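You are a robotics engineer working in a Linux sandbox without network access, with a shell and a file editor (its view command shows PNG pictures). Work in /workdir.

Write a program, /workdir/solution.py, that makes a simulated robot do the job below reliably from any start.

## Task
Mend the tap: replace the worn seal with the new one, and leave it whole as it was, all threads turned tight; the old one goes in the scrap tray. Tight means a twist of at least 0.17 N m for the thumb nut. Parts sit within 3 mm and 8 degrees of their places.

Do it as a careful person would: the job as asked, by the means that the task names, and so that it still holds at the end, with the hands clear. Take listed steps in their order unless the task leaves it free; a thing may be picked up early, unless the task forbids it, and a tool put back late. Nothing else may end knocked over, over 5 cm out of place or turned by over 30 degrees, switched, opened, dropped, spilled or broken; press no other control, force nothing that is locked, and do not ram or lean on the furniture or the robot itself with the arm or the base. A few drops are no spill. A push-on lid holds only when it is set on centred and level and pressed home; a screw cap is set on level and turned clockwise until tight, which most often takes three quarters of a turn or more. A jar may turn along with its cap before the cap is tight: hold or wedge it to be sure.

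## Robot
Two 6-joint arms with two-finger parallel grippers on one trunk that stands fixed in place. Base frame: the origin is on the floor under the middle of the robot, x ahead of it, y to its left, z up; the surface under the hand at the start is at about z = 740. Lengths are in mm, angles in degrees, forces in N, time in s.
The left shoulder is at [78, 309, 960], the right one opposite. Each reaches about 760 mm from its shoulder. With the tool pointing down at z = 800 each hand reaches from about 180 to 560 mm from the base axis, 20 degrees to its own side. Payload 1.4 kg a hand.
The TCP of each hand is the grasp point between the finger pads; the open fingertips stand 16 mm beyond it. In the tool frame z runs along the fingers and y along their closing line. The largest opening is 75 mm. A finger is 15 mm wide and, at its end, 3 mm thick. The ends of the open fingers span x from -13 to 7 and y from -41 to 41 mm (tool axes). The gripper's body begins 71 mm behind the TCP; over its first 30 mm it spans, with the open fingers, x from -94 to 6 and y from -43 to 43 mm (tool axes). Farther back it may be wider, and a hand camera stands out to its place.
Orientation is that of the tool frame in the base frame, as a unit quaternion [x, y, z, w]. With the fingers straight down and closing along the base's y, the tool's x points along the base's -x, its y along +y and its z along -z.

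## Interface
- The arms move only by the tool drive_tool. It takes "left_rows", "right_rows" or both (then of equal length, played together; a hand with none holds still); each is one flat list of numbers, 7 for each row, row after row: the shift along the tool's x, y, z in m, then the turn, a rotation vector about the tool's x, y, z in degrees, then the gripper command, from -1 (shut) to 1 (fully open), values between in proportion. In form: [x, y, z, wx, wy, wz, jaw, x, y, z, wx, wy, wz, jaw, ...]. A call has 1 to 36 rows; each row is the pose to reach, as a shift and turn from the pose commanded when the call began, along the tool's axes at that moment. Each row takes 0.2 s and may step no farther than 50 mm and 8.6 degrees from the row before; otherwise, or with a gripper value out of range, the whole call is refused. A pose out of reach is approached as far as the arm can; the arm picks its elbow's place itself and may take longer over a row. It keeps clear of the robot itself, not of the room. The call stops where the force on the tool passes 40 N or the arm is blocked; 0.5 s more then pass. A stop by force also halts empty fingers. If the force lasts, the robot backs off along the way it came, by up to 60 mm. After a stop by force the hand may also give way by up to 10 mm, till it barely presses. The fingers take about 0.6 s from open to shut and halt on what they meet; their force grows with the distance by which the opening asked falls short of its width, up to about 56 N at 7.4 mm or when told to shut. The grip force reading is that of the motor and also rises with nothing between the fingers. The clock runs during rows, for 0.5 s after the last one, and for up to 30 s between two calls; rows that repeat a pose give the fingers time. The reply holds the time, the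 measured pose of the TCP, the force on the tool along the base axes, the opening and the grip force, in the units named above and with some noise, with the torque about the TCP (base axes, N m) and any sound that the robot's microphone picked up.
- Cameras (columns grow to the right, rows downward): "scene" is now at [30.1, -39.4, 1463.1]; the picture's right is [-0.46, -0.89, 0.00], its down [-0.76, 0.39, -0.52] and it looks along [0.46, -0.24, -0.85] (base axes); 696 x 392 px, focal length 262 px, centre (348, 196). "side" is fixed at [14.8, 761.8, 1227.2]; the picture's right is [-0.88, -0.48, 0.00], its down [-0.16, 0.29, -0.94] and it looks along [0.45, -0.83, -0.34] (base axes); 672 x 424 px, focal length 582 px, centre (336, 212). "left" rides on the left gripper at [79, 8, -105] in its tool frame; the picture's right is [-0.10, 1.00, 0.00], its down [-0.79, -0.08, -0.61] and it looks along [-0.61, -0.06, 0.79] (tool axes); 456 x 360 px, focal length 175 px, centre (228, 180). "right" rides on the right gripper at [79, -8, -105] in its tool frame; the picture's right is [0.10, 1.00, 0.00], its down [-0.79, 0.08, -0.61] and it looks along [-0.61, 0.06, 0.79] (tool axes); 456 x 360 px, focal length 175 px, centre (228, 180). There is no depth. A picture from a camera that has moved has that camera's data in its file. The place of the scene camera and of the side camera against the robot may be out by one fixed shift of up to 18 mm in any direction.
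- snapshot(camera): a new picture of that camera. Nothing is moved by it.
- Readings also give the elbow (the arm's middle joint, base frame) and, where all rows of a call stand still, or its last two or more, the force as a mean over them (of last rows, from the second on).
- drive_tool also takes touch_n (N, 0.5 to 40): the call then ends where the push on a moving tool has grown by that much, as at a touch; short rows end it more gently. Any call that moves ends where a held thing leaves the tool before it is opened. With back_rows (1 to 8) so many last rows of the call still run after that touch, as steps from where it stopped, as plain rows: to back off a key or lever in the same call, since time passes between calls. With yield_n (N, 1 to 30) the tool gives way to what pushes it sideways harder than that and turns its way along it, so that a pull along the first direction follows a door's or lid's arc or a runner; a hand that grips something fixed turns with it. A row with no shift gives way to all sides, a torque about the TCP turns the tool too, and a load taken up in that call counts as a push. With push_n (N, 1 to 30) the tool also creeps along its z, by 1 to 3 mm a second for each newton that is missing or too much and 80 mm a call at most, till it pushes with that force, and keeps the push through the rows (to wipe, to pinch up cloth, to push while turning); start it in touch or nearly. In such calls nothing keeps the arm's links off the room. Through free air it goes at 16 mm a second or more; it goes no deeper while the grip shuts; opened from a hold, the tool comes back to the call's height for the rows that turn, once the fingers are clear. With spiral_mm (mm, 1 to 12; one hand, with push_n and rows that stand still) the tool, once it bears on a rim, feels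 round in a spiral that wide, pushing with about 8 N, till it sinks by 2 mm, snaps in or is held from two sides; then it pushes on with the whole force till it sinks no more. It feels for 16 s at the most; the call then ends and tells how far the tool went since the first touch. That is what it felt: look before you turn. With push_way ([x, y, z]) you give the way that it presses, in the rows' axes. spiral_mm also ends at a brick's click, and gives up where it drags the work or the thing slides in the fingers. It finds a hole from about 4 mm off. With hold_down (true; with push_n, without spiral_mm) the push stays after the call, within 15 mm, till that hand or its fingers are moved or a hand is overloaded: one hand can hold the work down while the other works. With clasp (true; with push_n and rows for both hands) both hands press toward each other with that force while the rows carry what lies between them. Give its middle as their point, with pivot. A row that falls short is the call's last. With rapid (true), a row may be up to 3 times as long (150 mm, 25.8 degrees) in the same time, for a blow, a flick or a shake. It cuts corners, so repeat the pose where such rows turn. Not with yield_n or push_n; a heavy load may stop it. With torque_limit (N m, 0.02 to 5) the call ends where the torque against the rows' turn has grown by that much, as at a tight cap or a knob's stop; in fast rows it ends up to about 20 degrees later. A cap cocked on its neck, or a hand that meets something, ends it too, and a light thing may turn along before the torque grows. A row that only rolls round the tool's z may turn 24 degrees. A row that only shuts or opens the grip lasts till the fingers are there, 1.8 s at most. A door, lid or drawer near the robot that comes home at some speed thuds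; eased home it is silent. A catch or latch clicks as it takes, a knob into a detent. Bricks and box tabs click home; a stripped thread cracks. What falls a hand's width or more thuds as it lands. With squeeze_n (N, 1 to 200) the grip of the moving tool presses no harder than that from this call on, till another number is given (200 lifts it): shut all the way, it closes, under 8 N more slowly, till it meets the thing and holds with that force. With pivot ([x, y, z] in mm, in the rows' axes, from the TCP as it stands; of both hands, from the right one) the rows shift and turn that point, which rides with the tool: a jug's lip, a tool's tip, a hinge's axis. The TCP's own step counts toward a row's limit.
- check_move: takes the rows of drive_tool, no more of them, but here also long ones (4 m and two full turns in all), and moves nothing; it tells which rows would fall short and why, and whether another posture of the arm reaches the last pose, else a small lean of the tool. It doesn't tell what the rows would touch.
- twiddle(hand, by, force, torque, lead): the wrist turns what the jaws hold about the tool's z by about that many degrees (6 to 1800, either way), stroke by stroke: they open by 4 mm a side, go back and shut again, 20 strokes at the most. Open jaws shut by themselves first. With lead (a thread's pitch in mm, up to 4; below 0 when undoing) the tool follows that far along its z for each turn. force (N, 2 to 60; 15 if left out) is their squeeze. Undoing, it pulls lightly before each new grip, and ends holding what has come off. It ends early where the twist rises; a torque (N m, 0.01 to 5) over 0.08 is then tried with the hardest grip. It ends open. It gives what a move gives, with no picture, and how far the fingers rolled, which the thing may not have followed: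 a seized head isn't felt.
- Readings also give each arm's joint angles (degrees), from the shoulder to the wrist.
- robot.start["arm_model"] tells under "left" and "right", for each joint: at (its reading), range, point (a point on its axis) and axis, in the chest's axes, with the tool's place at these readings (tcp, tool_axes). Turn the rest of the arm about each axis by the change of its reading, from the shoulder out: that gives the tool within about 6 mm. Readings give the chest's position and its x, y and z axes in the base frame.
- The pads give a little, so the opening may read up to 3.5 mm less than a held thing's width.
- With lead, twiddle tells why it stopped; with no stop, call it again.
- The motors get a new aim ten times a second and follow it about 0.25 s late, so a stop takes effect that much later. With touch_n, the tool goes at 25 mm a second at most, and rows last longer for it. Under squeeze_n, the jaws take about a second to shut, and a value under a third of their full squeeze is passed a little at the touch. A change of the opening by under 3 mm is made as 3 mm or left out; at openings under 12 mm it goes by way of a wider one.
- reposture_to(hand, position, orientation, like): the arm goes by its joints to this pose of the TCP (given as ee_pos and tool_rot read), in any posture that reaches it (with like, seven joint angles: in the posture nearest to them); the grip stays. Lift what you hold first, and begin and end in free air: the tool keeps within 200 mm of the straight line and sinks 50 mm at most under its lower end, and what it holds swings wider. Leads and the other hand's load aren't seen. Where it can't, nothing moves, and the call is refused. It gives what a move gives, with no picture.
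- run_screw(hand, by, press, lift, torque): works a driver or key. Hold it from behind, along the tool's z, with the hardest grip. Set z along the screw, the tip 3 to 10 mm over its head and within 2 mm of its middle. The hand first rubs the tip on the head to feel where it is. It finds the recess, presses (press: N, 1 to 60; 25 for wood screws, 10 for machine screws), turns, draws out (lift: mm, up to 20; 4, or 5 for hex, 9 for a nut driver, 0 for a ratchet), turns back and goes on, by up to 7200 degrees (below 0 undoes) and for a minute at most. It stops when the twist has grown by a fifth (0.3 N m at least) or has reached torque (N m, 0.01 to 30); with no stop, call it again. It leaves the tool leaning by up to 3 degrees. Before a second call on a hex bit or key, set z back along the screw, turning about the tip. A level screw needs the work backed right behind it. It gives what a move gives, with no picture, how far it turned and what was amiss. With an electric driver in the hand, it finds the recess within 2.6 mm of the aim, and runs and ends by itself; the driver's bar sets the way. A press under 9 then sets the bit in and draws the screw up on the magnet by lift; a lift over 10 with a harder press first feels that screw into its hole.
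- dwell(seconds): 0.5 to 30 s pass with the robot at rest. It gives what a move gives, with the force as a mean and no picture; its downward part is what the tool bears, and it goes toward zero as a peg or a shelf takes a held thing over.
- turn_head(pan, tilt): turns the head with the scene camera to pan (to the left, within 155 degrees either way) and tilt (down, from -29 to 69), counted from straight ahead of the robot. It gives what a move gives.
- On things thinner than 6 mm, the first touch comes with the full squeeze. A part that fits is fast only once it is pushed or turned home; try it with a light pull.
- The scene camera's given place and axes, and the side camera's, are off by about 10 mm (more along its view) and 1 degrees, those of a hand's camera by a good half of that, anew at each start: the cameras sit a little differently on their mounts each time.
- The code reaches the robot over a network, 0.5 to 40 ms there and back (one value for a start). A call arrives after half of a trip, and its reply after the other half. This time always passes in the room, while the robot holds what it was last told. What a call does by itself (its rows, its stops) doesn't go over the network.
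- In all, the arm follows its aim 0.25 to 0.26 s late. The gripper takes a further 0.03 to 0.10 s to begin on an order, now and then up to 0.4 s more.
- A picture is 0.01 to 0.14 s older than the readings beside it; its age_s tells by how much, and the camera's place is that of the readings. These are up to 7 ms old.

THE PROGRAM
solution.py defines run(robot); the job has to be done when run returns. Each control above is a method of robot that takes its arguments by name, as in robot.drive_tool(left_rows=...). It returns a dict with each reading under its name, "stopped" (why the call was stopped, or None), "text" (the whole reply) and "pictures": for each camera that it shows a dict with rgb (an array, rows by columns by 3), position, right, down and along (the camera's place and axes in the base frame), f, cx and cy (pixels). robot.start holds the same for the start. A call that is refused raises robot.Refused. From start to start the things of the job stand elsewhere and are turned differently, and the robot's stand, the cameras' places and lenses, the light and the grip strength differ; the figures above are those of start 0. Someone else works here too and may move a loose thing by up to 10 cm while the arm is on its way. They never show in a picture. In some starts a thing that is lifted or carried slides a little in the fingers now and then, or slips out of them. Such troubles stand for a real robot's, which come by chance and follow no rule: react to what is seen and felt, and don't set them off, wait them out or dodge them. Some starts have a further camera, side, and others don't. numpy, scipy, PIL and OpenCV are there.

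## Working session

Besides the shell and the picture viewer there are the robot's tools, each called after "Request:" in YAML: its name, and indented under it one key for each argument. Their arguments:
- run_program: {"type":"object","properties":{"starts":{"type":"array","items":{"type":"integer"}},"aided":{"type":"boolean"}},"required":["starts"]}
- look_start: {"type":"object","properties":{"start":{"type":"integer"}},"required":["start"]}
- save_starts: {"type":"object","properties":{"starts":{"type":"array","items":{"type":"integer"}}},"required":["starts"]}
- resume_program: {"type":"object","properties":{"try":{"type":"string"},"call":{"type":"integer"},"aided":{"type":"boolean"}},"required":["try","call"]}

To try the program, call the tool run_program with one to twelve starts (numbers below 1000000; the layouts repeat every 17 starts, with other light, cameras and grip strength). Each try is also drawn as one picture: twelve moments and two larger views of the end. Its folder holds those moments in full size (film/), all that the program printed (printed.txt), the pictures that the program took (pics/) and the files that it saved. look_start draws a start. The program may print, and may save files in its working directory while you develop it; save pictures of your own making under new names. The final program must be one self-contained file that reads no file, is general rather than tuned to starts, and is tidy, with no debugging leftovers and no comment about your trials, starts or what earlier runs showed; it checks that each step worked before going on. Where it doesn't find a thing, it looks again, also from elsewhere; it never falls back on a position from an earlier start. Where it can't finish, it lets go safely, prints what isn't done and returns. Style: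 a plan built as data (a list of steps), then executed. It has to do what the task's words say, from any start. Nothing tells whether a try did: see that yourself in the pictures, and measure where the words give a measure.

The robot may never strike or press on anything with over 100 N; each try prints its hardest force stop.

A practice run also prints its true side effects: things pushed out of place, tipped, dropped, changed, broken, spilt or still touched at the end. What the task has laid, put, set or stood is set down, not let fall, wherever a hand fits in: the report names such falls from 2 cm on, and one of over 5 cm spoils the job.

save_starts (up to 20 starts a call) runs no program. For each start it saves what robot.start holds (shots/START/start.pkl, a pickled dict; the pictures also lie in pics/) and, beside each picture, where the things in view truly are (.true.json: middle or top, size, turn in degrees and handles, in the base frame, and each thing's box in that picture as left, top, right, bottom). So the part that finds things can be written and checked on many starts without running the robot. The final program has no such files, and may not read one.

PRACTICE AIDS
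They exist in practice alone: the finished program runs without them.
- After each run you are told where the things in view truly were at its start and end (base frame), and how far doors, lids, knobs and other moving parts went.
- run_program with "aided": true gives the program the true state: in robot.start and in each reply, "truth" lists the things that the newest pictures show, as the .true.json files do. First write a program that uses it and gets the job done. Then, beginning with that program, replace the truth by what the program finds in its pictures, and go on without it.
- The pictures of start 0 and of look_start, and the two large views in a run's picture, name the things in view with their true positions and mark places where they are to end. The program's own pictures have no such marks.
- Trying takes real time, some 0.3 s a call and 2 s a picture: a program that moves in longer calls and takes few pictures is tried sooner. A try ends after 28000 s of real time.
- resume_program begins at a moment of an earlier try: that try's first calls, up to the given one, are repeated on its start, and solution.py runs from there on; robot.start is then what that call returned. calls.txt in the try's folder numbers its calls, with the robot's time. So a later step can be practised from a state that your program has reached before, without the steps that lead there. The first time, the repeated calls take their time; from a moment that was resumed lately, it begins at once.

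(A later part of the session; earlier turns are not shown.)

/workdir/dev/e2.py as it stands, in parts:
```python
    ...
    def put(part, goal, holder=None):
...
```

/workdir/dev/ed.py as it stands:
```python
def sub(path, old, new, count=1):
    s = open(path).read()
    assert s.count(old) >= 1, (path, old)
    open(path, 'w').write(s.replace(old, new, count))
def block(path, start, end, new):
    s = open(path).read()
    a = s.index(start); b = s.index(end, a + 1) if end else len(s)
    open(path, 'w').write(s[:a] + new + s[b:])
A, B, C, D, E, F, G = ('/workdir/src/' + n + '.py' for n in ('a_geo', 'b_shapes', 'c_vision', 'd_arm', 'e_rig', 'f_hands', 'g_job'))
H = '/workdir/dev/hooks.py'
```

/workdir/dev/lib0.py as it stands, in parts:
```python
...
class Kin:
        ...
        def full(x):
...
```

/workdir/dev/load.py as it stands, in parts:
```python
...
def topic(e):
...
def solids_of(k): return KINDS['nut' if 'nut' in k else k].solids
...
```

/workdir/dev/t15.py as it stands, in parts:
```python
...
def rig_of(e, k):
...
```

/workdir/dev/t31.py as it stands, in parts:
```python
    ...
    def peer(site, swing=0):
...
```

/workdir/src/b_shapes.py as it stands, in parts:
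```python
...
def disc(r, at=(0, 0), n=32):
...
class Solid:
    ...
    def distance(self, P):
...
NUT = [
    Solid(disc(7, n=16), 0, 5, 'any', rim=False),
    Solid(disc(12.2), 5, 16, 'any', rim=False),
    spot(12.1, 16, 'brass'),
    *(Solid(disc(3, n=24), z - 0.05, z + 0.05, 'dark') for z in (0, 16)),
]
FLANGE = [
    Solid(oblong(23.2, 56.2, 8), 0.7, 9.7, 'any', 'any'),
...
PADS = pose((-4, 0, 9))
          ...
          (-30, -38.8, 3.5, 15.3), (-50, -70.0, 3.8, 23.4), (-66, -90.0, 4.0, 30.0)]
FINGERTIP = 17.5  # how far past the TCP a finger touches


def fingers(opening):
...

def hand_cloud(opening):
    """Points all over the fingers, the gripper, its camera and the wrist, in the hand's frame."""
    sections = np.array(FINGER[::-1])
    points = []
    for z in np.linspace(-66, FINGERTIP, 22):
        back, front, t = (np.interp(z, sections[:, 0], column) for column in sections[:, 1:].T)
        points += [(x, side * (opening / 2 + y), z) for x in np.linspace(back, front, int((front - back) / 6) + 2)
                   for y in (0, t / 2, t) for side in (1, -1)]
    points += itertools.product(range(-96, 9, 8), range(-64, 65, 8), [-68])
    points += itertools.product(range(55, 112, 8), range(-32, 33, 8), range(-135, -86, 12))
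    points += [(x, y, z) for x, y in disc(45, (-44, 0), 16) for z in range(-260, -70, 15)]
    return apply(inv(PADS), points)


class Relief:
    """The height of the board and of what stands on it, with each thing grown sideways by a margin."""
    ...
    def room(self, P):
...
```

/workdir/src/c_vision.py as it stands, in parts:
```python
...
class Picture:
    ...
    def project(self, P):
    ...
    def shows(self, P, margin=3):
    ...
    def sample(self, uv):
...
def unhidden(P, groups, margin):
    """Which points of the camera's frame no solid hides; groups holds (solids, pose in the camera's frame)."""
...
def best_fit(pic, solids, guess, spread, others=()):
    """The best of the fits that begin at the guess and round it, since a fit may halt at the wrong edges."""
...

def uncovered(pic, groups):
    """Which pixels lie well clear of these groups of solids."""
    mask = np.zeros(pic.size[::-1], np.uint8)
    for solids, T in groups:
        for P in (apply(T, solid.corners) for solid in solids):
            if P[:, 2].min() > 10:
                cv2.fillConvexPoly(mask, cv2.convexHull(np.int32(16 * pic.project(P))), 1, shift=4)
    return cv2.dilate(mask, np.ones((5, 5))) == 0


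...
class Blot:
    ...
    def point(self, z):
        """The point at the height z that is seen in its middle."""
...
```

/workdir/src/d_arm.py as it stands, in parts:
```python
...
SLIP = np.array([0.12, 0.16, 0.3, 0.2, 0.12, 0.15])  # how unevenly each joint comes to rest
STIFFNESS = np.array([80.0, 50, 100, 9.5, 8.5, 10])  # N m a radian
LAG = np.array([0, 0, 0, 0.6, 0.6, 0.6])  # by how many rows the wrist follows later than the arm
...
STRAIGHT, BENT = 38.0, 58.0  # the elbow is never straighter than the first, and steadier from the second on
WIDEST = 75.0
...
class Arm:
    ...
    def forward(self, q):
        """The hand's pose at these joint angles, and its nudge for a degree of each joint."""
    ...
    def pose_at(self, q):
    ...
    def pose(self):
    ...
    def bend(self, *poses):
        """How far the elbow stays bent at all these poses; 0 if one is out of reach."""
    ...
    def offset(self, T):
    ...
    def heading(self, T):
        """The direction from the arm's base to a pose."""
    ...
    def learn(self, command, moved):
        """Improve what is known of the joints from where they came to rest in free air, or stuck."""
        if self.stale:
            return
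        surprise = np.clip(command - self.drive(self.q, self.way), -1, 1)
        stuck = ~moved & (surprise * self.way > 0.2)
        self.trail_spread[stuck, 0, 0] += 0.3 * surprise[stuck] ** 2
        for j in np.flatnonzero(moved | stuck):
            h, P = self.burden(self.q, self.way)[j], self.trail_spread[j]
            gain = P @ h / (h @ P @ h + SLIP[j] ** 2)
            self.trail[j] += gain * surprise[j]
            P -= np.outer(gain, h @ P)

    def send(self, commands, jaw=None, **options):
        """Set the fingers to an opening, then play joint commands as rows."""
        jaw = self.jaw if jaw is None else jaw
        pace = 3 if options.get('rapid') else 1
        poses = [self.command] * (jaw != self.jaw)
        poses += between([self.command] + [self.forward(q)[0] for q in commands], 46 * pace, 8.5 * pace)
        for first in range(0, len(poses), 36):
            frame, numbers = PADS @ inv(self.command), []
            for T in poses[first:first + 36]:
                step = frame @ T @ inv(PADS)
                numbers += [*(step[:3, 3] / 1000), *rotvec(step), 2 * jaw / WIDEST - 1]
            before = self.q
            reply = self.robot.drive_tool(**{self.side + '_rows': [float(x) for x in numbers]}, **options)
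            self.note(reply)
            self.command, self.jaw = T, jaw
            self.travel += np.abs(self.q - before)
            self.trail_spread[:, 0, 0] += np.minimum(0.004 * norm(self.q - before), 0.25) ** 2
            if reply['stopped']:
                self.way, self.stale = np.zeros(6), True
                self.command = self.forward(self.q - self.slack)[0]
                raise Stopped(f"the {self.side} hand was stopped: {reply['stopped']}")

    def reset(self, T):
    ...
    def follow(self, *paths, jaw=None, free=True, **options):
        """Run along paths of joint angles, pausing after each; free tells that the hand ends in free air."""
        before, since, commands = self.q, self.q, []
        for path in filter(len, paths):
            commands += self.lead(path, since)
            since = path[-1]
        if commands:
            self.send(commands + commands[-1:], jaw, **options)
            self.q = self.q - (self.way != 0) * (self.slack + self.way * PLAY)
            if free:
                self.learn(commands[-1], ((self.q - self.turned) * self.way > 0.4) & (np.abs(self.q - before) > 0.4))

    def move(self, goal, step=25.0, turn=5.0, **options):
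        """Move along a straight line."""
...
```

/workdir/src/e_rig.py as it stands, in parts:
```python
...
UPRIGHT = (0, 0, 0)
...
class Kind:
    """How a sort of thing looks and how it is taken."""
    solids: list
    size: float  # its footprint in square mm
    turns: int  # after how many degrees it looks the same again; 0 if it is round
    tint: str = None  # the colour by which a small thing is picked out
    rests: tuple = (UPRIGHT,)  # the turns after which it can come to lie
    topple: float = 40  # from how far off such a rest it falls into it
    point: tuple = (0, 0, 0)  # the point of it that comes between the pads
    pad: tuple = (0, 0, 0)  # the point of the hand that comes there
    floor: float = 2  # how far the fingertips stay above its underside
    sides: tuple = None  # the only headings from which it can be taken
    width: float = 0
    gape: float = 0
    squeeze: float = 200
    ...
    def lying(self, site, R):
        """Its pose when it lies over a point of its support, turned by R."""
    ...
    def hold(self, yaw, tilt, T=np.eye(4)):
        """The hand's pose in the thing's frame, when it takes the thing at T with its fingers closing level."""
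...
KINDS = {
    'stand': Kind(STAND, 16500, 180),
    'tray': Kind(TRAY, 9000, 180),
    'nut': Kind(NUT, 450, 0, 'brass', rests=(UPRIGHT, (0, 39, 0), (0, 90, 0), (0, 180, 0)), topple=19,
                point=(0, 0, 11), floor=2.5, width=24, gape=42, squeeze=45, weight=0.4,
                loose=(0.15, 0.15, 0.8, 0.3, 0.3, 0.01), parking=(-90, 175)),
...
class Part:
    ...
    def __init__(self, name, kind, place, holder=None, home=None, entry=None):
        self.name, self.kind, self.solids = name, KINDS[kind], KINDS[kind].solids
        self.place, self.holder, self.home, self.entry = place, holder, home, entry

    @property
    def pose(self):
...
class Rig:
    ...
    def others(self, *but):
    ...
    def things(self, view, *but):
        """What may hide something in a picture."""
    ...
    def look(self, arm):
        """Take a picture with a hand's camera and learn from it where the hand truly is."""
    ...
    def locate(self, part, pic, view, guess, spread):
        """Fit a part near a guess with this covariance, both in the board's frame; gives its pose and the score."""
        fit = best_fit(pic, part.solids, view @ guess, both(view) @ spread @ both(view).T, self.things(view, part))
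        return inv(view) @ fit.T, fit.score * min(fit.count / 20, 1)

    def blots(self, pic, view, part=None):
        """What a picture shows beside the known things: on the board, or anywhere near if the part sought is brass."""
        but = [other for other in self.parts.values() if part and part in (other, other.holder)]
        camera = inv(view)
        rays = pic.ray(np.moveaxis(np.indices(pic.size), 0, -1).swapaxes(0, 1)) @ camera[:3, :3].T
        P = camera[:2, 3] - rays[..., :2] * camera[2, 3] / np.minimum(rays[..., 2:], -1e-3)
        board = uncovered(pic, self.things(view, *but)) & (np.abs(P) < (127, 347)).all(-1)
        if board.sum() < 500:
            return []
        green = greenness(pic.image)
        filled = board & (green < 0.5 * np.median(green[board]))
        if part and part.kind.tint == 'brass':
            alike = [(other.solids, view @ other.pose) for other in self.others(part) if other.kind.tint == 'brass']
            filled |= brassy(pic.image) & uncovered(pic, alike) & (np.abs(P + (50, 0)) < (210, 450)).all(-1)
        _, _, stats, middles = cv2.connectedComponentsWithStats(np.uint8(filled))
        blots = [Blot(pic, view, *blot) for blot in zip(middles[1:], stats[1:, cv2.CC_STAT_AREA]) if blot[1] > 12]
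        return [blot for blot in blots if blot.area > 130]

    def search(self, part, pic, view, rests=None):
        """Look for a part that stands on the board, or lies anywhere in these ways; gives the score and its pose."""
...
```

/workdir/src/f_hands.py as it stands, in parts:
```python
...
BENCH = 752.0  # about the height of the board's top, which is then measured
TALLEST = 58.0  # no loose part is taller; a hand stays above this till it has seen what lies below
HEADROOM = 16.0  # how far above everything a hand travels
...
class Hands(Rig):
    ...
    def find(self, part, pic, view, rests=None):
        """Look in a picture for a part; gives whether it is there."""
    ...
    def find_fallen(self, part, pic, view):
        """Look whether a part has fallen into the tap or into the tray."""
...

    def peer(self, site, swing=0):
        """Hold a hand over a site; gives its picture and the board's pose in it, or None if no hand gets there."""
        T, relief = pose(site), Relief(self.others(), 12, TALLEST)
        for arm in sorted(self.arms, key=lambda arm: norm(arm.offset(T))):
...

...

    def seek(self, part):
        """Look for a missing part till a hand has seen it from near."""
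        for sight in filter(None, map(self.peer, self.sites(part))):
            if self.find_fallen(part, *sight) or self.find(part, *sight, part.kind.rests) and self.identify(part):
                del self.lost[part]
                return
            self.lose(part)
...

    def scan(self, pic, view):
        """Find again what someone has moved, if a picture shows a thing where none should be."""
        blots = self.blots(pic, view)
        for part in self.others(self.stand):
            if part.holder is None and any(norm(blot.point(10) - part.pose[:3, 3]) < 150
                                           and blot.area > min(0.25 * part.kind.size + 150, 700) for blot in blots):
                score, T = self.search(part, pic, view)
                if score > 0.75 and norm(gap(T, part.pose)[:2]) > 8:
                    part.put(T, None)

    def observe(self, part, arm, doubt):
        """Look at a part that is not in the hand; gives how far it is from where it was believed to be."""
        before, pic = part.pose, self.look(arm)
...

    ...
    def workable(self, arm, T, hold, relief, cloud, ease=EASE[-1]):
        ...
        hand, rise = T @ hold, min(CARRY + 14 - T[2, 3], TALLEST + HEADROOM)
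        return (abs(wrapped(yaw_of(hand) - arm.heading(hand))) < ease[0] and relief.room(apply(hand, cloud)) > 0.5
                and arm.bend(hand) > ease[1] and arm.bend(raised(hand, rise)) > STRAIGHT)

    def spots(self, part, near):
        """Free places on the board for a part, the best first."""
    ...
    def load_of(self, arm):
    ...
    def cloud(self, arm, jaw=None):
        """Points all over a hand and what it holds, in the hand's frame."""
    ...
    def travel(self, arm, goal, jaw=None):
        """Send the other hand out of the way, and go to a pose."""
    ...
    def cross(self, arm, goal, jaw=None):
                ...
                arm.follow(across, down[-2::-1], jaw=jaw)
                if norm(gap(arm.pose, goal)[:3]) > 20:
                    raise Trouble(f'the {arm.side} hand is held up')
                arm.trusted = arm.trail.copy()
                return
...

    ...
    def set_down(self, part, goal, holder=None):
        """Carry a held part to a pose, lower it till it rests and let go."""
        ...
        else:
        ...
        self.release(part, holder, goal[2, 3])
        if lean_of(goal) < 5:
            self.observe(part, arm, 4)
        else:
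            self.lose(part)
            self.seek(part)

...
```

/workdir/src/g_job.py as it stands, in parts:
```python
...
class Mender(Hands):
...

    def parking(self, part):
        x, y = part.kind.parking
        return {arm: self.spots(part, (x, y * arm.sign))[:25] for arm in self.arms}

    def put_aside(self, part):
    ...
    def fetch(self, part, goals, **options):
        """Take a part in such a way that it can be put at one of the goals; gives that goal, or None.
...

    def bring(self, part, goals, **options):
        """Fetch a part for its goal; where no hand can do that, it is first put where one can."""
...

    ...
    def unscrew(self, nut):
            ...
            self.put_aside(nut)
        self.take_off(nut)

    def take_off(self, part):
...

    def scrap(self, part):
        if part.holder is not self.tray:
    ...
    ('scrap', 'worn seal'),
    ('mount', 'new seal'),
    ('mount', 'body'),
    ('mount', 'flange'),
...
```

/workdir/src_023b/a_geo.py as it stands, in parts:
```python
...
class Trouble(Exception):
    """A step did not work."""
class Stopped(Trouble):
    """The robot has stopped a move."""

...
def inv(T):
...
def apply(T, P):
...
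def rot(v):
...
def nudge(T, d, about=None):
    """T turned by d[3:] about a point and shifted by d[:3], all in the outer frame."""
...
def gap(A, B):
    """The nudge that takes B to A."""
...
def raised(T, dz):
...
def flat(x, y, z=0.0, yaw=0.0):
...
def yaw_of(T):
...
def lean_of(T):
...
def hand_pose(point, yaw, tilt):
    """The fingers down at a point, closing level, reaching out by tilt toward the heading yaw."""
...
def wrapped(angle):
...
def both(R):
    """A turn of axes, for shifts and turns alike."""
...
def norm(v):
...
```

```bash
cd /workdir; cp -r src src_024; cd dev; cat > e3.py <<'EOF'
from ed import *
block(B, 'def hand_cloud(opening):', '    points += itertools.product(range(-96', '''@functools.lru_cache(maxsize=20)
def hand_cloud(opening):
    """Points all over the fingers, the gripper, its camera and the wrist, in the hand's frame.

    The hollow back of a finger counts as filled in.
    """
    points = []
    for up in np.linspace(0, 1, 22):
        xs = np.linspace(-9 - 85 * up, 3.5, int(14 * up) + 4)
        points += [(x, side * (opening / 2 + share * (2.5 + up * growth)), FINGERTIP - 77.5 * up)
                   for x, growth in zip(xs, np.linspace(16, 26, len(xs))) for share in (0, 0.5, 1) for side in (1, -1)]
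''')
sub(B, '''FINGERTIP = 17.5  # how far past the TCP a finger touches
''', '''FINGERTIP = 17.5  # how far past the TCP a finger touches
CAMERA = (83, 0, -114)  # about where a hand's camera is, in the hand's frame
''')
sub(D, '''STIFFNESS =''', '''SAG = np.array([0.8, 1.5, 1.8, 1.3, 1.0, 0.7])  # the most by which each joint sags; more than that is a touch
STIFFNESS =''')
sub(D, '''            P -= np.outer(gain, h @ P)
''', '''            P -= np.outer(gain, h @ P)
        self.trail[:, 0] = np.clip(self.trail[:, 0], -SAG, SAG)
''')
sub(D, '''                self.way, self.stale = np.zeros(6), True
                self.command = self.forward(self.q - self.slack)[0]
                raise Stopped(f"the {self.side} hand was stopped: {reply['stopped']}")
''', '''                self.halt(f"was stopped: {reply['stopped']}")

    def halt(self, why):
        self.way, self.stale = np.zeros(6), True
        self.command = self.forward(self.q - self.slack)[0]
        raise Stopped(f'the {self.side} hand {why}')
''')
sub(D, '''            if free:
                self.learn(commands[-1], (''', '''            if free and not self.stale and norm(gap(self.pose, self.pose_at(since))[:3]) > 25:
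                self.halt('is held up')
            if free:
                self.learn(commands[-1], (''')
sub(F, '''                if norm(gap(arm.pose, goal)[:3]) > 20:
                    raise Trouble(f'the {arm.side} hand is held up')
''', '')
sub(A, '"""The robot has stopped a move."""', '"""A move has been cut short."""')
sub(F, '''        return (abs(wrapped(yaw_of(hand) - arm.heading(hand))) < ease[0] and relief.room(apply(hand, cloud)) > 0.5
                and arm.bend(hand) > ease[1] and arm.bend(raised(hand, rise)) > STRAIGHT)''',
'''        x, _, z = apply(self.board @ hand, CAMERA)
        return (abs(wrapped(yaw_of(hand) - arm.heading(hand))) < ease[0] and (x > TRUNK[0] or z > TRUNK[1])
                and relief.room(apply(hand, cloud)) > 0.5
                and arm.bend(hand) > ease[1] and arm.bend(raised(hand, rise)) > STRAIGHT)''')
sub(F, '''TALLEST =''', '''TRUNK = (205.0, 885.0)  # a hand's camera stays ahead of this x of the base frame, or above this z
TALLEST =''')
EOF
python3 e3.py; cat t10.py; cat > t36.py <<'EOF'
# roughness of the nut's top where it is upright: mounted / held / lying
from load import *
import collections
a=np.radians(np.arange(0,360,15)); r=np.arange(5,10.1,1.0)
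RING=np.stack([r[:,None]*np.cos(a),r[:,None]*np.sin(a),np.full((len(r),len(a)),16.)],-1)
out=collections.defaultdict(list)
for d in sorted(glob.glob('/workdir/runs/02[34]_start*')):
    if d[-2:] in('75','78','79'): continue
    for i,e in enumerate(pickle.load(open(d+'/log.pkl','rb'))):
        if e['side']=='scene' or 'screw' not in e['tag']: continue
        name=e['tag'].split(' ',1)[1]; T=e['parts'].get(name)
        if T is None or lean_of(T)>20: continue
        v=e['view']; pic=topic(e); H,o=e['hands'][e['side']]
        if norm(H[:3,3]-T[:3,3])>60: continue
        G=[(solids_of(k), v@X) for k,X in e['parts'].items() if X is not None and k!=name]+[(fingers(o), v@X) for X,o in e['hands'].values()]
        P=apply(v@T,RING); free=unhidden(P.reshape(-1,3),G,1.5).reshape(P.shape[:2]).all(0)
        if free.sum()<8: continue
        I=np.log(np.maximum(pic.sample(pic.project(P))[...,0],0)+10)
        out[(T[2,3]>40, o<30)].append(np.percentile(np.ptp(I,axis=0)[free],75))
for k,v in out.items(): print(k,len(v),np.percentile(v,[5,50,90,95,99,100]))
EOF
python3 t36.py
```

```text
from load import *
import time, json
class R:
    def __init__(s, start): s.start = start
for k in map(int, sys.argv[1:]):
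    st = pickle.load(open(f'/workdir/shots/{k}/start.pkl', 'rb')); m = Mender(R(st)); tr = {}
    for f in glob.glob(f'/workdir/shots/{k}/pics/*.true.json'):
        j = json.load(open(f)); j = j['things'] if isinstance(j, dict) and 'things' in j else j
        for t in j: tr[t['name']] = t
    c = np.array(tr['green parts board']['centre']); print(k, c[:2])
    m.state[12:16] = c[0], c[1], 752, 0; m.tray.place = flat(0, -265)
    m.parts['new seal'].put(flat(*(np.array(tr['new seal']['centre']) - c)[:2]), None)
    t0 = time.time(); out = []
    for a in m.arms:
        a.q = a.joints(inv(m.board) @ m.resting(a))
        def follow(*paths, a=a, **k):
            for p_ in paths:
                if len(p_): a.q = p_[-1]; a.top = max(getattr(a, 'top', 0), a.pose[2, 3]); a.rows = getattr(a, 'rows', 0) + len(p_)
        a.follow = follow
    def take(part, arm, hold):
        m.hover(arm, raised(part.pose @ hold, part.top + 28 - (part.pose @ hold)[2, 3]), part.kind.gape); arm.move(part.pose @ hold); q3 = arm.q[2]
        out.append(f"{part.name} {arm.side[0]} y{yaw_of(part.pose @ hold) - arm.heading(part.pose):.0f} t{180 - lean_of(hold):.0f} q{q3:.0f}"); z = part.entry + 14 if part.holder is m.stand else 24; part.holder, part.place = arm, inv(hold); arm.move(raised(arm.pose, z - part.pose[2, 3])); arm.top = arm.rows = 0; return True
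    def put(part, goal, holder=None):
        arm = part.holder; hand = goal @ inv(part.place)
        m.hover(arm, raised(hand, part.entry + 14 - goal[2, 3] if holder is m.stand else 20)); rows = arm.rows; arm.move(hand)
        out[-1] += f" -> {goal[:2, 3].round().astype(int)}/{yaw_of(goal):.0f} y{wrapped(yaw_of(hand) - arm.heading(goal)):.0f} q{arm.q[2]:.0f} top {arm.top:.0f} rows {rows} {time.time() - t0:.0f}s"; part.put(goal, holder); arm.move(raised(arm.pose, part.top + 18 - arm.pose[2, 3]))
    m.take, m.set_down = take, put
    for n in ('left nut', 'right nut'):
        p = m.parts[n]; th = m.threads[p]; th.lean(); take(p, th.arm, flat(0, 0, 0, th.high) @ th.hold); m.put_aside(p)
    for n in ('flange', 'body'): m.take_off(m.parts[n])
    p = m.parts['worn seal']; put(p, m.bring(p, lambda: dict.fromkeys(m.arms, [raised(m.tray.pose, 4)]), tilts=range(10, 31, 5)), m.tray)
    for n in ('new seal', 'body', 'flange'):
        p = m.parts[n]; homes = [p.home @ flat(0, 0, 0, yaw) for yaw in range(0, 360, p.kind.turns or 360)]
        put(p, m.bring(p, lambda: dict.fromkeys(m.arms, [m.stand.pose @ h for h in homes])), m.stand)
    for n in ('left nut', 'right nut'):
        p = m.parts[n]; th = m.threads[p]
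        put(p, m.bring(p, lambda: {th.arm: [m.stand.pose @ p.home]}, tilts=[th.lean(18)], yaws=[th.high], ignore=m.parts['flange']), m.stand)
    print('   ' + '\n   '.join(out))
(np.True_, False) 365 [0.03 0.09 0.15 0.18 0.27 0.38]
(np.True_, True) 163 [0.05 0.11 0.2  0.24 0.38 0.39]
(np.False_, True) 74 [0.04 0.11 0.17 0.19 0.25 0.39]
(np.False_, False) 74 [0.02 0.06 0.1  0.14 0.18 0.21]
```

```bash
cd /workdir/dev; cat > e4.py <<'EOF'
from ed import *
sub(B, '''FLANGE = [''', '''NUT_TOP = np.array([np.c_[disc(r, n=24), np.full(24, 16.0)] for r in range(5, 11)])
FLANGE = [''')
sub(E, '''    rests: tuple''', '''    plain: np.ndarray = None  # rings of points on its top, where that is even and its underside is not
    rests: tuple''')
sub(E, """    'nut': Kind(NUT, 450, 0, 'brass', rests=(UPRIGHT, (0, 39, 0), (0, 90, 0), (0, 180, 0)), topple=19,""",
 """    'nut': Kind(NUT, 450, 0, 'brass', NUT_TOP, rests=(UPRIGHT, (0, 39, 0), (0, 90, 0), (0, 180, 0)), topple=19,""")
block(E, '''        fit = best_fit(pic, part.solids, view @ guess, both(view)''', '''    def blots(''', '''        others = self.things(view, part)
        fit = best_fit(pic, part.solids, view @ guess, both(view) @ spread @ both(view).T, others)
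        score = fit.score * min(fit.count / 20, 1)
        if part.kind.plain is not None and lean_of(guess) < 20:
            score -= 1.5 * max(unevenness(pic, apply(fit.T, part.kind.plain), others) - 0.18, 0)
        return inv(view) @ fit.T, score

''')
sub(C, '''def uncovered(pic, groups):''', '''def unevenness(pic, rings, others):
    """By what share the brightness changes across rings of points in the camera's frame, where they are seen."""
    P = rings.reshape(-1, 3)
    seen = (pic.shows(P) & unhidden(P, others, 1.5)).reshape(len(rings), -1).all(0)
    light = np.log(np.maximum(pic.sample(pic.project(rings))[..., 0], 0) + 10)
    return np.percentile(np.ptp(light, axis=0)[seen], 75) if seen.sum() >= 8 else 0.0


def uncovered(pic, groups):''')
block(F, '    def peer(self', '    def seek(self', '''    def peer(self, site, swing=0, hiding=()):
        """Hold a hand over a site, so that these parts do not hide it; gives a picture and the board's pose in it.

        Gives None if no hand can do that.
        """
        T, relief = pose(site), Relief(self.others(), 12, TALLEST)
        for arm in sorted(self.arms, key=lambda arm: norm(arm.offset(T))):
            jaw = None if self.load_of(arm) else WIDEST
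            for tilt in (5, 20, 35):
                hand = hand_pose(site, arm.heading(T) + swing, tilt)
                hand = raised(hand, HEADROOM - relief.room(apply(hand, self.cloud(arm, jaw))))
                view = arm.mount @ inv(hand)
                seen = unhidden(apply(view, [site]), [(part.solids, view @ part.pose) for part in hiding], 4)
                if seen.all() and arm.bend(hand) > STRAIGHT:
                    self.travel(arm, hand, jaw)
                    pic = self.look(arm)
                    self.scan(pic, self.view(arm))
                    return pic, self.view(arm)
        return None

    def identify(self, part, first):
        """Tell how a part lies from a first sight of it and up to three more; gives whether it is there."""
        top = apply(part.pose, part.kind.points.mean(0))[:2].tolist() + [part.top]
        more = (self.peer(np.array(top), swing, self.others(part)) for swing in (40, -40, 0, 80, -80))
        sights = [first, *itertools.islice(filter(None, more), 3)]
        finds = [self.search(part, *sight, [rest]) for sight in sights for rest in part.kind.rests]
        spread, best = np.diag(np.square([1.5, 1.5, 0.5, 0.2, 0.2, 2])), (0.5, None)
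        for guess in (T for score, T in finds if score > 0.5):
            fits = [self.locate(part, *sight, guess, spread) for sight in sights]
            merit = np.mean([score - norm(gap(T, guess)[:3]) / 50 for T, score in fits])
            if merit > best[0]:
                best = merit, nudge(guess, np.median([gap(T, guess) for T, _ in fits], 0) * (1, 1, 0, 0, 0, 1))
        if best[1] is not None:
            part.put(best[1], None)
        return best[1] is not None

''')
sub(F, '''            if self.find_fallen(part, *sight) or self.find(part, *sight, part.kind.rests) and self.identify(part):
                del self.lost[part]
''', '''            if (self.find_fallen(part, *sight)
                    or self.find(part, *sight, part.kind.rests) and self.identify(part, sight)):
                del self.lost[part]
''')
EOF
python3 e4.py; cat > t37.py <<'EOF'
from t15 import *
D=pickle.load(open('/workdir/pics/nuts.pkl','rb'))
out=[]; spread=np.diag(np.square([1.5,1.5,.5,.2,.2,2]))
for run,i,e,p,t in D:
    if 5<t['tilt']<175: continue
    m=rig_of(e,int(run.split('start')[1])); part=min((m.parts[n] for n in('left nut','right nut')),key=lambda q:norm(q.pose[:3,3]-p) if q.place is not None else 1e9)
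    if norm(part.pose[:2,3]-p[:2])>25: part=min((m.parts[n] for n in('left nut','right nut')),key=lambda q: -q.pose[2,3])
    s=[m.locate(part,topic(e),e['view'],part.kind.lying(p-(0,0,8),R),spread)[1] for R in (np.eye(3), rot((0,180,0)))]
    out.append((t['tilt'],norm(apply(e['view'],p)),*s))
    if (s[0]-s[1])*(1 if t['tilt']<90 else -1)<0.1 and max(s)>.5: print(run,i,t['tilt'],np.round(out[-1],2))
A=np.array(out)
for tilt in (0,180):
    s=(np.abs(A[:,0]-tilt)<10)&(A[:,2:].max(1)>.5); print(tilt,s.sum(),np.percentile(A[s,2]-A[s,3],[0,1,5,50,95,99,100]), 'own', np.percentile(A[s,2+(tilt>0)],[0,5,50]))
EOF
python3 t37.py
```

```text
024_start75 96 0 [  0.   285.8    0.66   0.64]
024_start78 38 180 [180.   204.77   0.63   0.69]
0 333 [0.02 0.21 0.29 0.44 0.58 0.67 0.73] own [0.55 0.72 0.93]
180 159 [-2.75 -2.71 -2.19 -1.02 -0.24 -0.13 -0.06] own [0.52 0.62 0.77]
```

```bash
cd /workdir/dev; cat > e5.py <<'EOF'
from ed import *
block(F, '    def scan(self', '    def observe(self', '''    def scan(self, pic, view):
        """Find again what someone has moved, if a picture shows a thing where none should be."""
        blots, spread = self.blots(pic, view), np.diag(np.square([1.5, 1.5, 0.5, 0.2, 0.2, 1.5]))
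        for part in self.others(self.stand):
            least = min(0.25 * part.kind.size + 150, 700)
            odd = any(norm(blot.point(10) - part.pose[:3, 3]) < 150 and blot.area > least for blot in blots)
            if part.holder is None and odd and self.locate(part, pic, view, part.pose, spread)[1] < 0.7:
                score, T = self.search(part, pic, view)
                if score > 0.75 and norm(gap(T, part.pose)[:2]) > 8:
                    part.put(T, None)

''')
sub(F, '''                del self.lost[part]
''', '''                del self.lost[part]
                part.stray = True
''')
sub(F, '''        if lean_of(goal) < 5:
            self.observe(part, arm, 4)
''', '''        if lean_of(goal) < 5:
            self.observe(part, arm, 4)
            part.stray = False
''')
sub(E, '''        self.place, self.holder, self.home, self.entry = place, holder, home, entry
''', '''        self.place, self.holder, self.home, self.entry = place, holder, home, entry
        self.stray = False  # whether it lies where it was found after a search
''')
sub(E, "(np.abs(P + (50, 0)) < (210, 450))", "(np.abs(P + (25, 0)) < (240, 450))")
sub(G, '''    def parking(self, part):
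        x, y = part.kind.parking
        return {arm: self.spots(part, (x, y * arm.sign))[:25] for arm in self.arms}
''', '''    def parking(self, part, choice=slice(25)):
        x, y = part.kind.parking
        return {arm: self.spots(part, (x, y * arm.sign))[choice] for arm in self.arms}
''')
sub(G, '''    def bring(self, part, goals, **options):''', '''    def stow(self, part):
        """Move a part to one of the best free places, or else to any; gives whether there is a way."""
        for choice in slice(25), slice(25, None, 5):
            goal = self.fetch(part, lambda: self.parking(part, choice))
            if goal is not None:
                self.set_down(part, goal)
                return True
        return False

    def bring(self, part, goals, **options):''')
block(G, '''        self.take_off(nut)
''', '    def scrap(self', '''        self.retrieve(nut)

    def retrieve(self, nut):
        """Put a fallen nut in order if a hand can get at it by now; on the tap it cannot stay."""
        if nut.stray and not self.stow(nut) and nut.pose[2, 3] > 40:
            raise Trouble(f'there is no way to get the {nut.name} off the tap')

    def take_off(self, part):
        if (part.tipped or part.pose[2, 3] > 2.5) and not self.stow(part):
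            raise Trouble(f'there is no way to put the {part.name} aside')

''')
sub(G, """    ('mount', 'new seal'),
""", """    ('retrieve', 'left nut'),
    ('retrieve', 'right nut'),
    ('mount', 'new seal'),
""")
EOF
python3 e5.py; (python3 t10.py 0 1 3 7 > /tmp/t10a.txt 2>&1 &  python3 t10.py 8 9 11 16 > /tmp/t10b.txt 2>&1; wait); cat /tmp/t10a.txt /tmp/t10b.txt
```

```text
0 [472. -50.]
   left nut l y44 t26 q66 -> [-45 195]/-31 y0 q120 top 171 rows 30 0s
   right nut r y56 t26 q83 -> [ -90 -180]/-70 y0 q138 top 141 rows 23 1s
   flange r y15 t20 q74 -> [  45 -150]/-90 y-56 q81 top 166 rows 24 1s
   body l y-50 t30 q62 -> [  0 150]/90 y26 q104 top 146 rows 25 2s
   worn seal r y30 t20 q80 -> [   0 -265]/-63 y0 q109 top 140 rows 27 2s
   new seal r y0 t20 q72 -> [0 0]/7 y30 q80 top 140 rows 28 2s
   body l y26 t30 q104 -> [0 0]/-0 y-50 q62 top 146 rows 30 3s
   flange r y-15 t20 q89 -> [0 0]/-0 y56 q65 top 166 rows 29 3s
   left nut l y0 t22 q115 -> [ 0 46]/-0 y44 q60 top 171 rows 36 3s
   right nut r y0 t18 q129 -> [  0 -46]/-0 y56 q75 top 141 rows 28 4s
1 [472. 100.]
   left nut l y28 t26 q98 -> [-90 120]/-22 y0 q138 top 171 rows 25 0s
   right nut r y41 t34 q66 -> [ -90 -180]/-48 y0 q132 top 141 rows 27 1s
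   flange l y0 t20 q84 -> [ 75 165]/-0 y-22 q80 top 166 rows 18 1s
   body l y-64 t20 q82 -> [-45 270]/90 y-11 q120 top 130 rows 21 2s
   worn seal r y15 t30 q61 -> [   0 -265]/-41 y0 q116 top 140 rows 31 3s
   new seal l y0 t20 q135 -> [0 0]/-70 y-45 q86 top 140 rows 32 3s
   body l y-11 t20 q120 -> [0 0]/-0 y-64 q82 top 136 rows 26 3s
   flange l y0 t20 q82 -> [0 0]/-0 y22 q83 top 166 rows 23 4s
   left nut l y0 t18 q129 -> [ 0 46]/-0 y28 q87 top 171 rows 30 4s
   right nut r y0 t34 q132 -> [  0 -46]/-0 y41 q66 top 141 rows 32 5s
3 [472.  50.]
   left nut l y34 t26 q90 -> [-90 180]/-20 y0 q138 top 171 rows 28 0s
   right nut r y46 t26 q66 -> [ -90 -180]/-54 y0 q129 top 141 rows 26 1s
   flange l y0 t20 q75 -> [  0 180]/-0 y-22 q105 top 166 rows 18 1s
   body l y-59 t20 q74 -> [ 15 300]/90 y-7 q103 top 146 rows 24 1s
   worn seal r y30 t25 q63 -> [   0 -265]/-59 y0 q113 top 140 rows 29 2s
   new seal l y-0 t20 q85 -> [0 0]/-57 y-30 q80 top 140 rows 28 2s
   body l y-7 t20 q103 -> [0 0]/-0 y-59 q74 top 136 rows 27 2s
   flange l y0 t20 q106 -> [0 0]/-0 y22 q73 top 166 rows 23 3s
   left nut l y0 t18 q129 -> [ 0 46]/-0 y34 q79 top 171 rows 33 3s
   right nut r y0 t22 q125 -> [  0 -46]/-0 y46 q59 top 141 rows 32 3s
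7 [422.   0.]
   left nut l y43 t26 q93 -> [-90 180]/-32 y0 q146 top 171 rows 30 0s
   right nut r y47 t26 q92 -> [ -90 -180]/-58 y0 q146 top 141 rows 24 1s
   flange r y15 t20 q79 -> [  45 -150]/-90 y-56 q94 top 166 rows 24 1s
   body l y-50 t20 q81 -> [ 15 150]/90 y22 q109 top 146 rows 24 1s
   worn seal r y30 t20 q84 -> [   0 -265]/-64 y0 q122 top 140 rows 27 2s
   new seal l y-45 t20 q111 -> [0 0]/-12 y-30 q84 top 140 rows 29 2s
   body l y22 t20 q109 -> [0 0]/-0 y-50 q81 top 146 rows 29 3s
   flange r y-15 t20 q100 -> [0 0]/-0 y56 q70 top 166 rows 29 3s
   left nut l y0 t18 q137 -> [ 0 46]/-0 y43 q84 top 171 rows 34 3s
   right nut r y-0 t18 q137 -> [  0 -46]/0 y47 q84 top 141 rows 28 4s
8 [522.  50.]
   left nut l y32 t26 q74 -> [-45 135]/-23 y0 q111 top 171 rows 24 0s
   right nut r y49 t38 q61 -> [ -90 -180]/-57 y0 q131 top 141 rows 28 1s
   flange l y0 t25 q66 -> [ 75 165]/-0 y-19 q66 top 166 rows 17 2s
   body l y-62 t30 q61 -> [-45 270]/90 y-3 q120 top 130 rows 25 2s
   worn seal l y-30 t25 q70 -> [ -90 -105]/15 y0 q82 top 140 rows 21 6s
   worn seal r y0 t20 q99 -> [   0 -265]/-8 y0 q90 top 90 rows 17 7s
   new seal l y0 t25 q128 -> [0 0]/-48 y-30 q70 top 140 rows 35 7s
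   body l y-3 t30 q120 -> [0 0]/-0 y-62 q61 top 136 rows 30 7s
   flange l y0 t25 q68 -> [0 0]/-0 y19 q64 top 166 rows 22 8s
   left nut l y0 t24 q108 -> [ 0 46]/-0 y32 q71 top 171 rows 29 8s
   right nut r y0 t38 q131 -> [  0 -46]/-0 y49 q61 top 141 rows 33 9s
9 [522. 100.]
   left nut l y26 t26 q83 -> [-90 180]/-11 y0 q127 top 171 rows 26 0s
   right nut r y45 t42 q56 -> [ -90 -180]/-51 y0 q129 top 141 rows 30 1s
   flange l y0 t20 q65 -> [-30 165]/-0 y-19 q100 top 166 rows 17 1s
   body l y-67 t20 q61 -> [-30 300]/90 y-13 q99 top 130 rows 21 2s
   worn seal l y-45 t20 q67 -> [ -90 -105]/29 y0 q86 top 140 rows 23 8s
   worn seal r y0 t20 q89 -> [   0 -265]/7 y0 q86 top 90 rows 17 8s
   new seal l y0 t20 q77 -> [0 0]/-71 y-45 q67 top 140 rows 28 9s
   body l y-13 t20 q99 -> [0 0]/-0 y-67 q61 top 136 rows 26 9s
   flange l y0 t20 q101 -> [0 0]/-0 y19 q64 top 166 rows 23 9s
   left nut l y-0 t18 q118 -> [ 0 46]/-0 y26 q69 top 171 rows 33 9s
   right nut r y0 t42 q129 -> [  0 -46]/-0 y45 q56 top 141 rows 35 10s
11 [422.  50.]
   left nut l y37 t26 q103 -> [-90 180]/-22 y0 q150 top 171 rows 28 0s
   right nut r y42 t26 q83 -> [ -90 -180]/-50 y0 q140 top 141 rows 24 1s
   flange l y0 t20 q90 -> [ 75 165]/-0 y-24 q96 top 166 rows 19 1s
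   body l y-55 t20 q91 -> [-45 270]/90 y-4 q134 top 120 rows 21 1s
   worn seal r y30 t20 q71 -> [   0 -265]/-61 y0 q120 top 140 rows 28 2s
   new seal l y0 t20 q119 -> [0 0]/-50 y-30 q95 top 140 rows 25 2s
   body l y-4 t20 q134 -> [0 0]/-0 y-55 q91 top 136 rows 26 2s
   flange l y0 t20 q97 -> [0 0]/-0 y24 q89 top 166 rows 24 2s
   left nut l y0 t18 q141 -> [ 0 46]/-0 y37 q94 top 171 rows 33 3s
   right nut r y-0 t18 q131 -> [  0 -46]/-0 y42 q73 top 141 rows 29 3s
16 [422. 100.]
   left nut l y31 t26 q111 -> [-90 180]/-12 y0 q152 top 171 rows 27 0s
   right nut r y38 t26 q72 -> [ -90 -180]/-43 y0 q133 top 141 rows 25 1s
   flange l y0 t20 q98 -> [-30 165]/-0 y-23 q128 top 166 rows 19 1s
   body l y-61 t20 q98 -> [ 15 285]/90 y-13 q116 top 146 rows 25 1s
   worn seal r y15 t25 q67 -> [   0 -265]/-42 y0 q123 top 140 rows 30 2s
   new seal l y0 t20 q115 -> [0 0]/-73 y-45 q101 top 140 rows 29 2s
   body l y-13 t20 q116 -> [0 0]/-0 y-61 q98 top 146 rows 30 2s
   flange l y0 t20 q129 -> [0 0]/-0 y23 q97 top 166 rows 24 3s
   left nut l y-0 t18 q143 -> [ 0 46]/-0 y31 q102 top 171 rows 31 3s
   right nut r y0 t22 q129 -> [  0 -46]/-0 y38 q65 top 141 rows 31 3s
```

```bash
cd /workdir/dev; cat > t38.py <<'EOF'
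from load import *
K=KINDS['nut']
def dense(opening):
    points=[]
    for up in np.linspace(0, 1, 80):
        xs = np.linspace(-9 - 85 * up, 3.5, int(40 * up) + 6)
        points += [(x, side * (opening / 2 + share * (2.5 + up * growth)), FINGERTIP - 77.5 * up) for x, growth in zip(xs, np.linspace(16, 26, len(xs))) for share in (0, 0.5, 1) for side in (1, -1)]
    return apply(inv(PADS),points)
for z in (93,99.2):
  for o in (23,34):
    C=dense(o)
    for tilt in (14,18,22,26,30,36,42):
        row=[]
        for yaw in (8,-15,-37,-50,-60,-70,-82):
            P=apply(inv(flat(0,0,84))@flat(0,46,z,yaw)@K.hold(0,tilt),C)
            row.append(min(s.distance(P).min() for s in FLANGE[1:3]))
        print(z,o,tilt,np.round(row,1))
EOF
python3 t38.py
```

```text
93 23 14 [ 6.2  7.8  4.  -0.6 -2.5 -0.9  1.2]
93 23 18 [6.6 8.4 4.8 0.3 0.  1.6 4. ]
93 23 22 [7.  9.1 5.6 2.1 2.5 4.3 6.5]
93 23 26 [7.4 9.7 6.4 3.9 4.7 7.2 9.2]
93 23 30 [ 7.8 10.6  7.3  6.   7.3  9.7 12.1]
93 23 36 [ 8.6 11.6  9.1  9.3 11.6 14.3 16.6]
93 23 42 [ 9.5 12.9 11.8 13.5 16.2 18.5 21.1]
93 34 14 [ 2.1  3.5 -0.3 -4.6 -2.5 -0.8  3.8]
93 34 18 [ 2.5  4.3  0.6 -2.4 -0.2  1.7  6.1]
93 34 22 [ 2.7  4.9  1.3 -0.2  2.3  4.4  8.3]
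93 34 26 [ 3.2  5.5  2.   2.   4.7  7.2 11. ]
93 34 30 [ 3.6  6.1  3.2  4.   7.3  9.8 13.5]
93 34 36 [ 4.2  7.1  5.5  7.9 11.6 14.3 17.9]
93 34 42 [ 5.   8.3  8.4 12.1 15.6 18.5 22.1]
99.2 23 14 [7.7 9.2 5.4 0.9 0.1 1.5 3.7]
99.2 23 18 [8.  9.8 6.1 2.4 2.3 3.8 6.3]
99.2 23 22 [ 8.2 10.3  6.9  3.8  4.5  6.2  8.7]
99.2 23 26 [ 8.6 11.   7.6  5.5  6.8  8.8 10.9]
99.2 23 30 [ 9.  11.6  8.6  7.5  8.8 11.4 13.5]
99.2 23 36 [ 9.7 12.7 10.4 10.7 12.5 15.2 17.7]
99.2 23 42 [10.4 13.6 12.5 14.1 16.8 19.1 21.7]
99.2 34 14 [ 3.5  5.   1.  -2.3 -0.1  1.6  5.9]
99.2 34 18 [ 3.7  5.5  1.8 -0.1  2.   3.9  7.7]
99.2 34 22 [ 4.   6.   2.5  1.7  4.2  6.3 10.1]
99.2 34 26 [ 4.3  6.6  3.4  3.8  6.6  8.8 12.4]
99.2 34 30 [ 4.6  7.3  4.5  5.8  8.6 11.4 14.9]
99.2 34 36 [ 5.3  8.3  6.6  9.2 12.5 15.2 19. ]
99.2 34 42 [ 5.9  9.2  9.4 12.7 16.1 19.  22.7]
```

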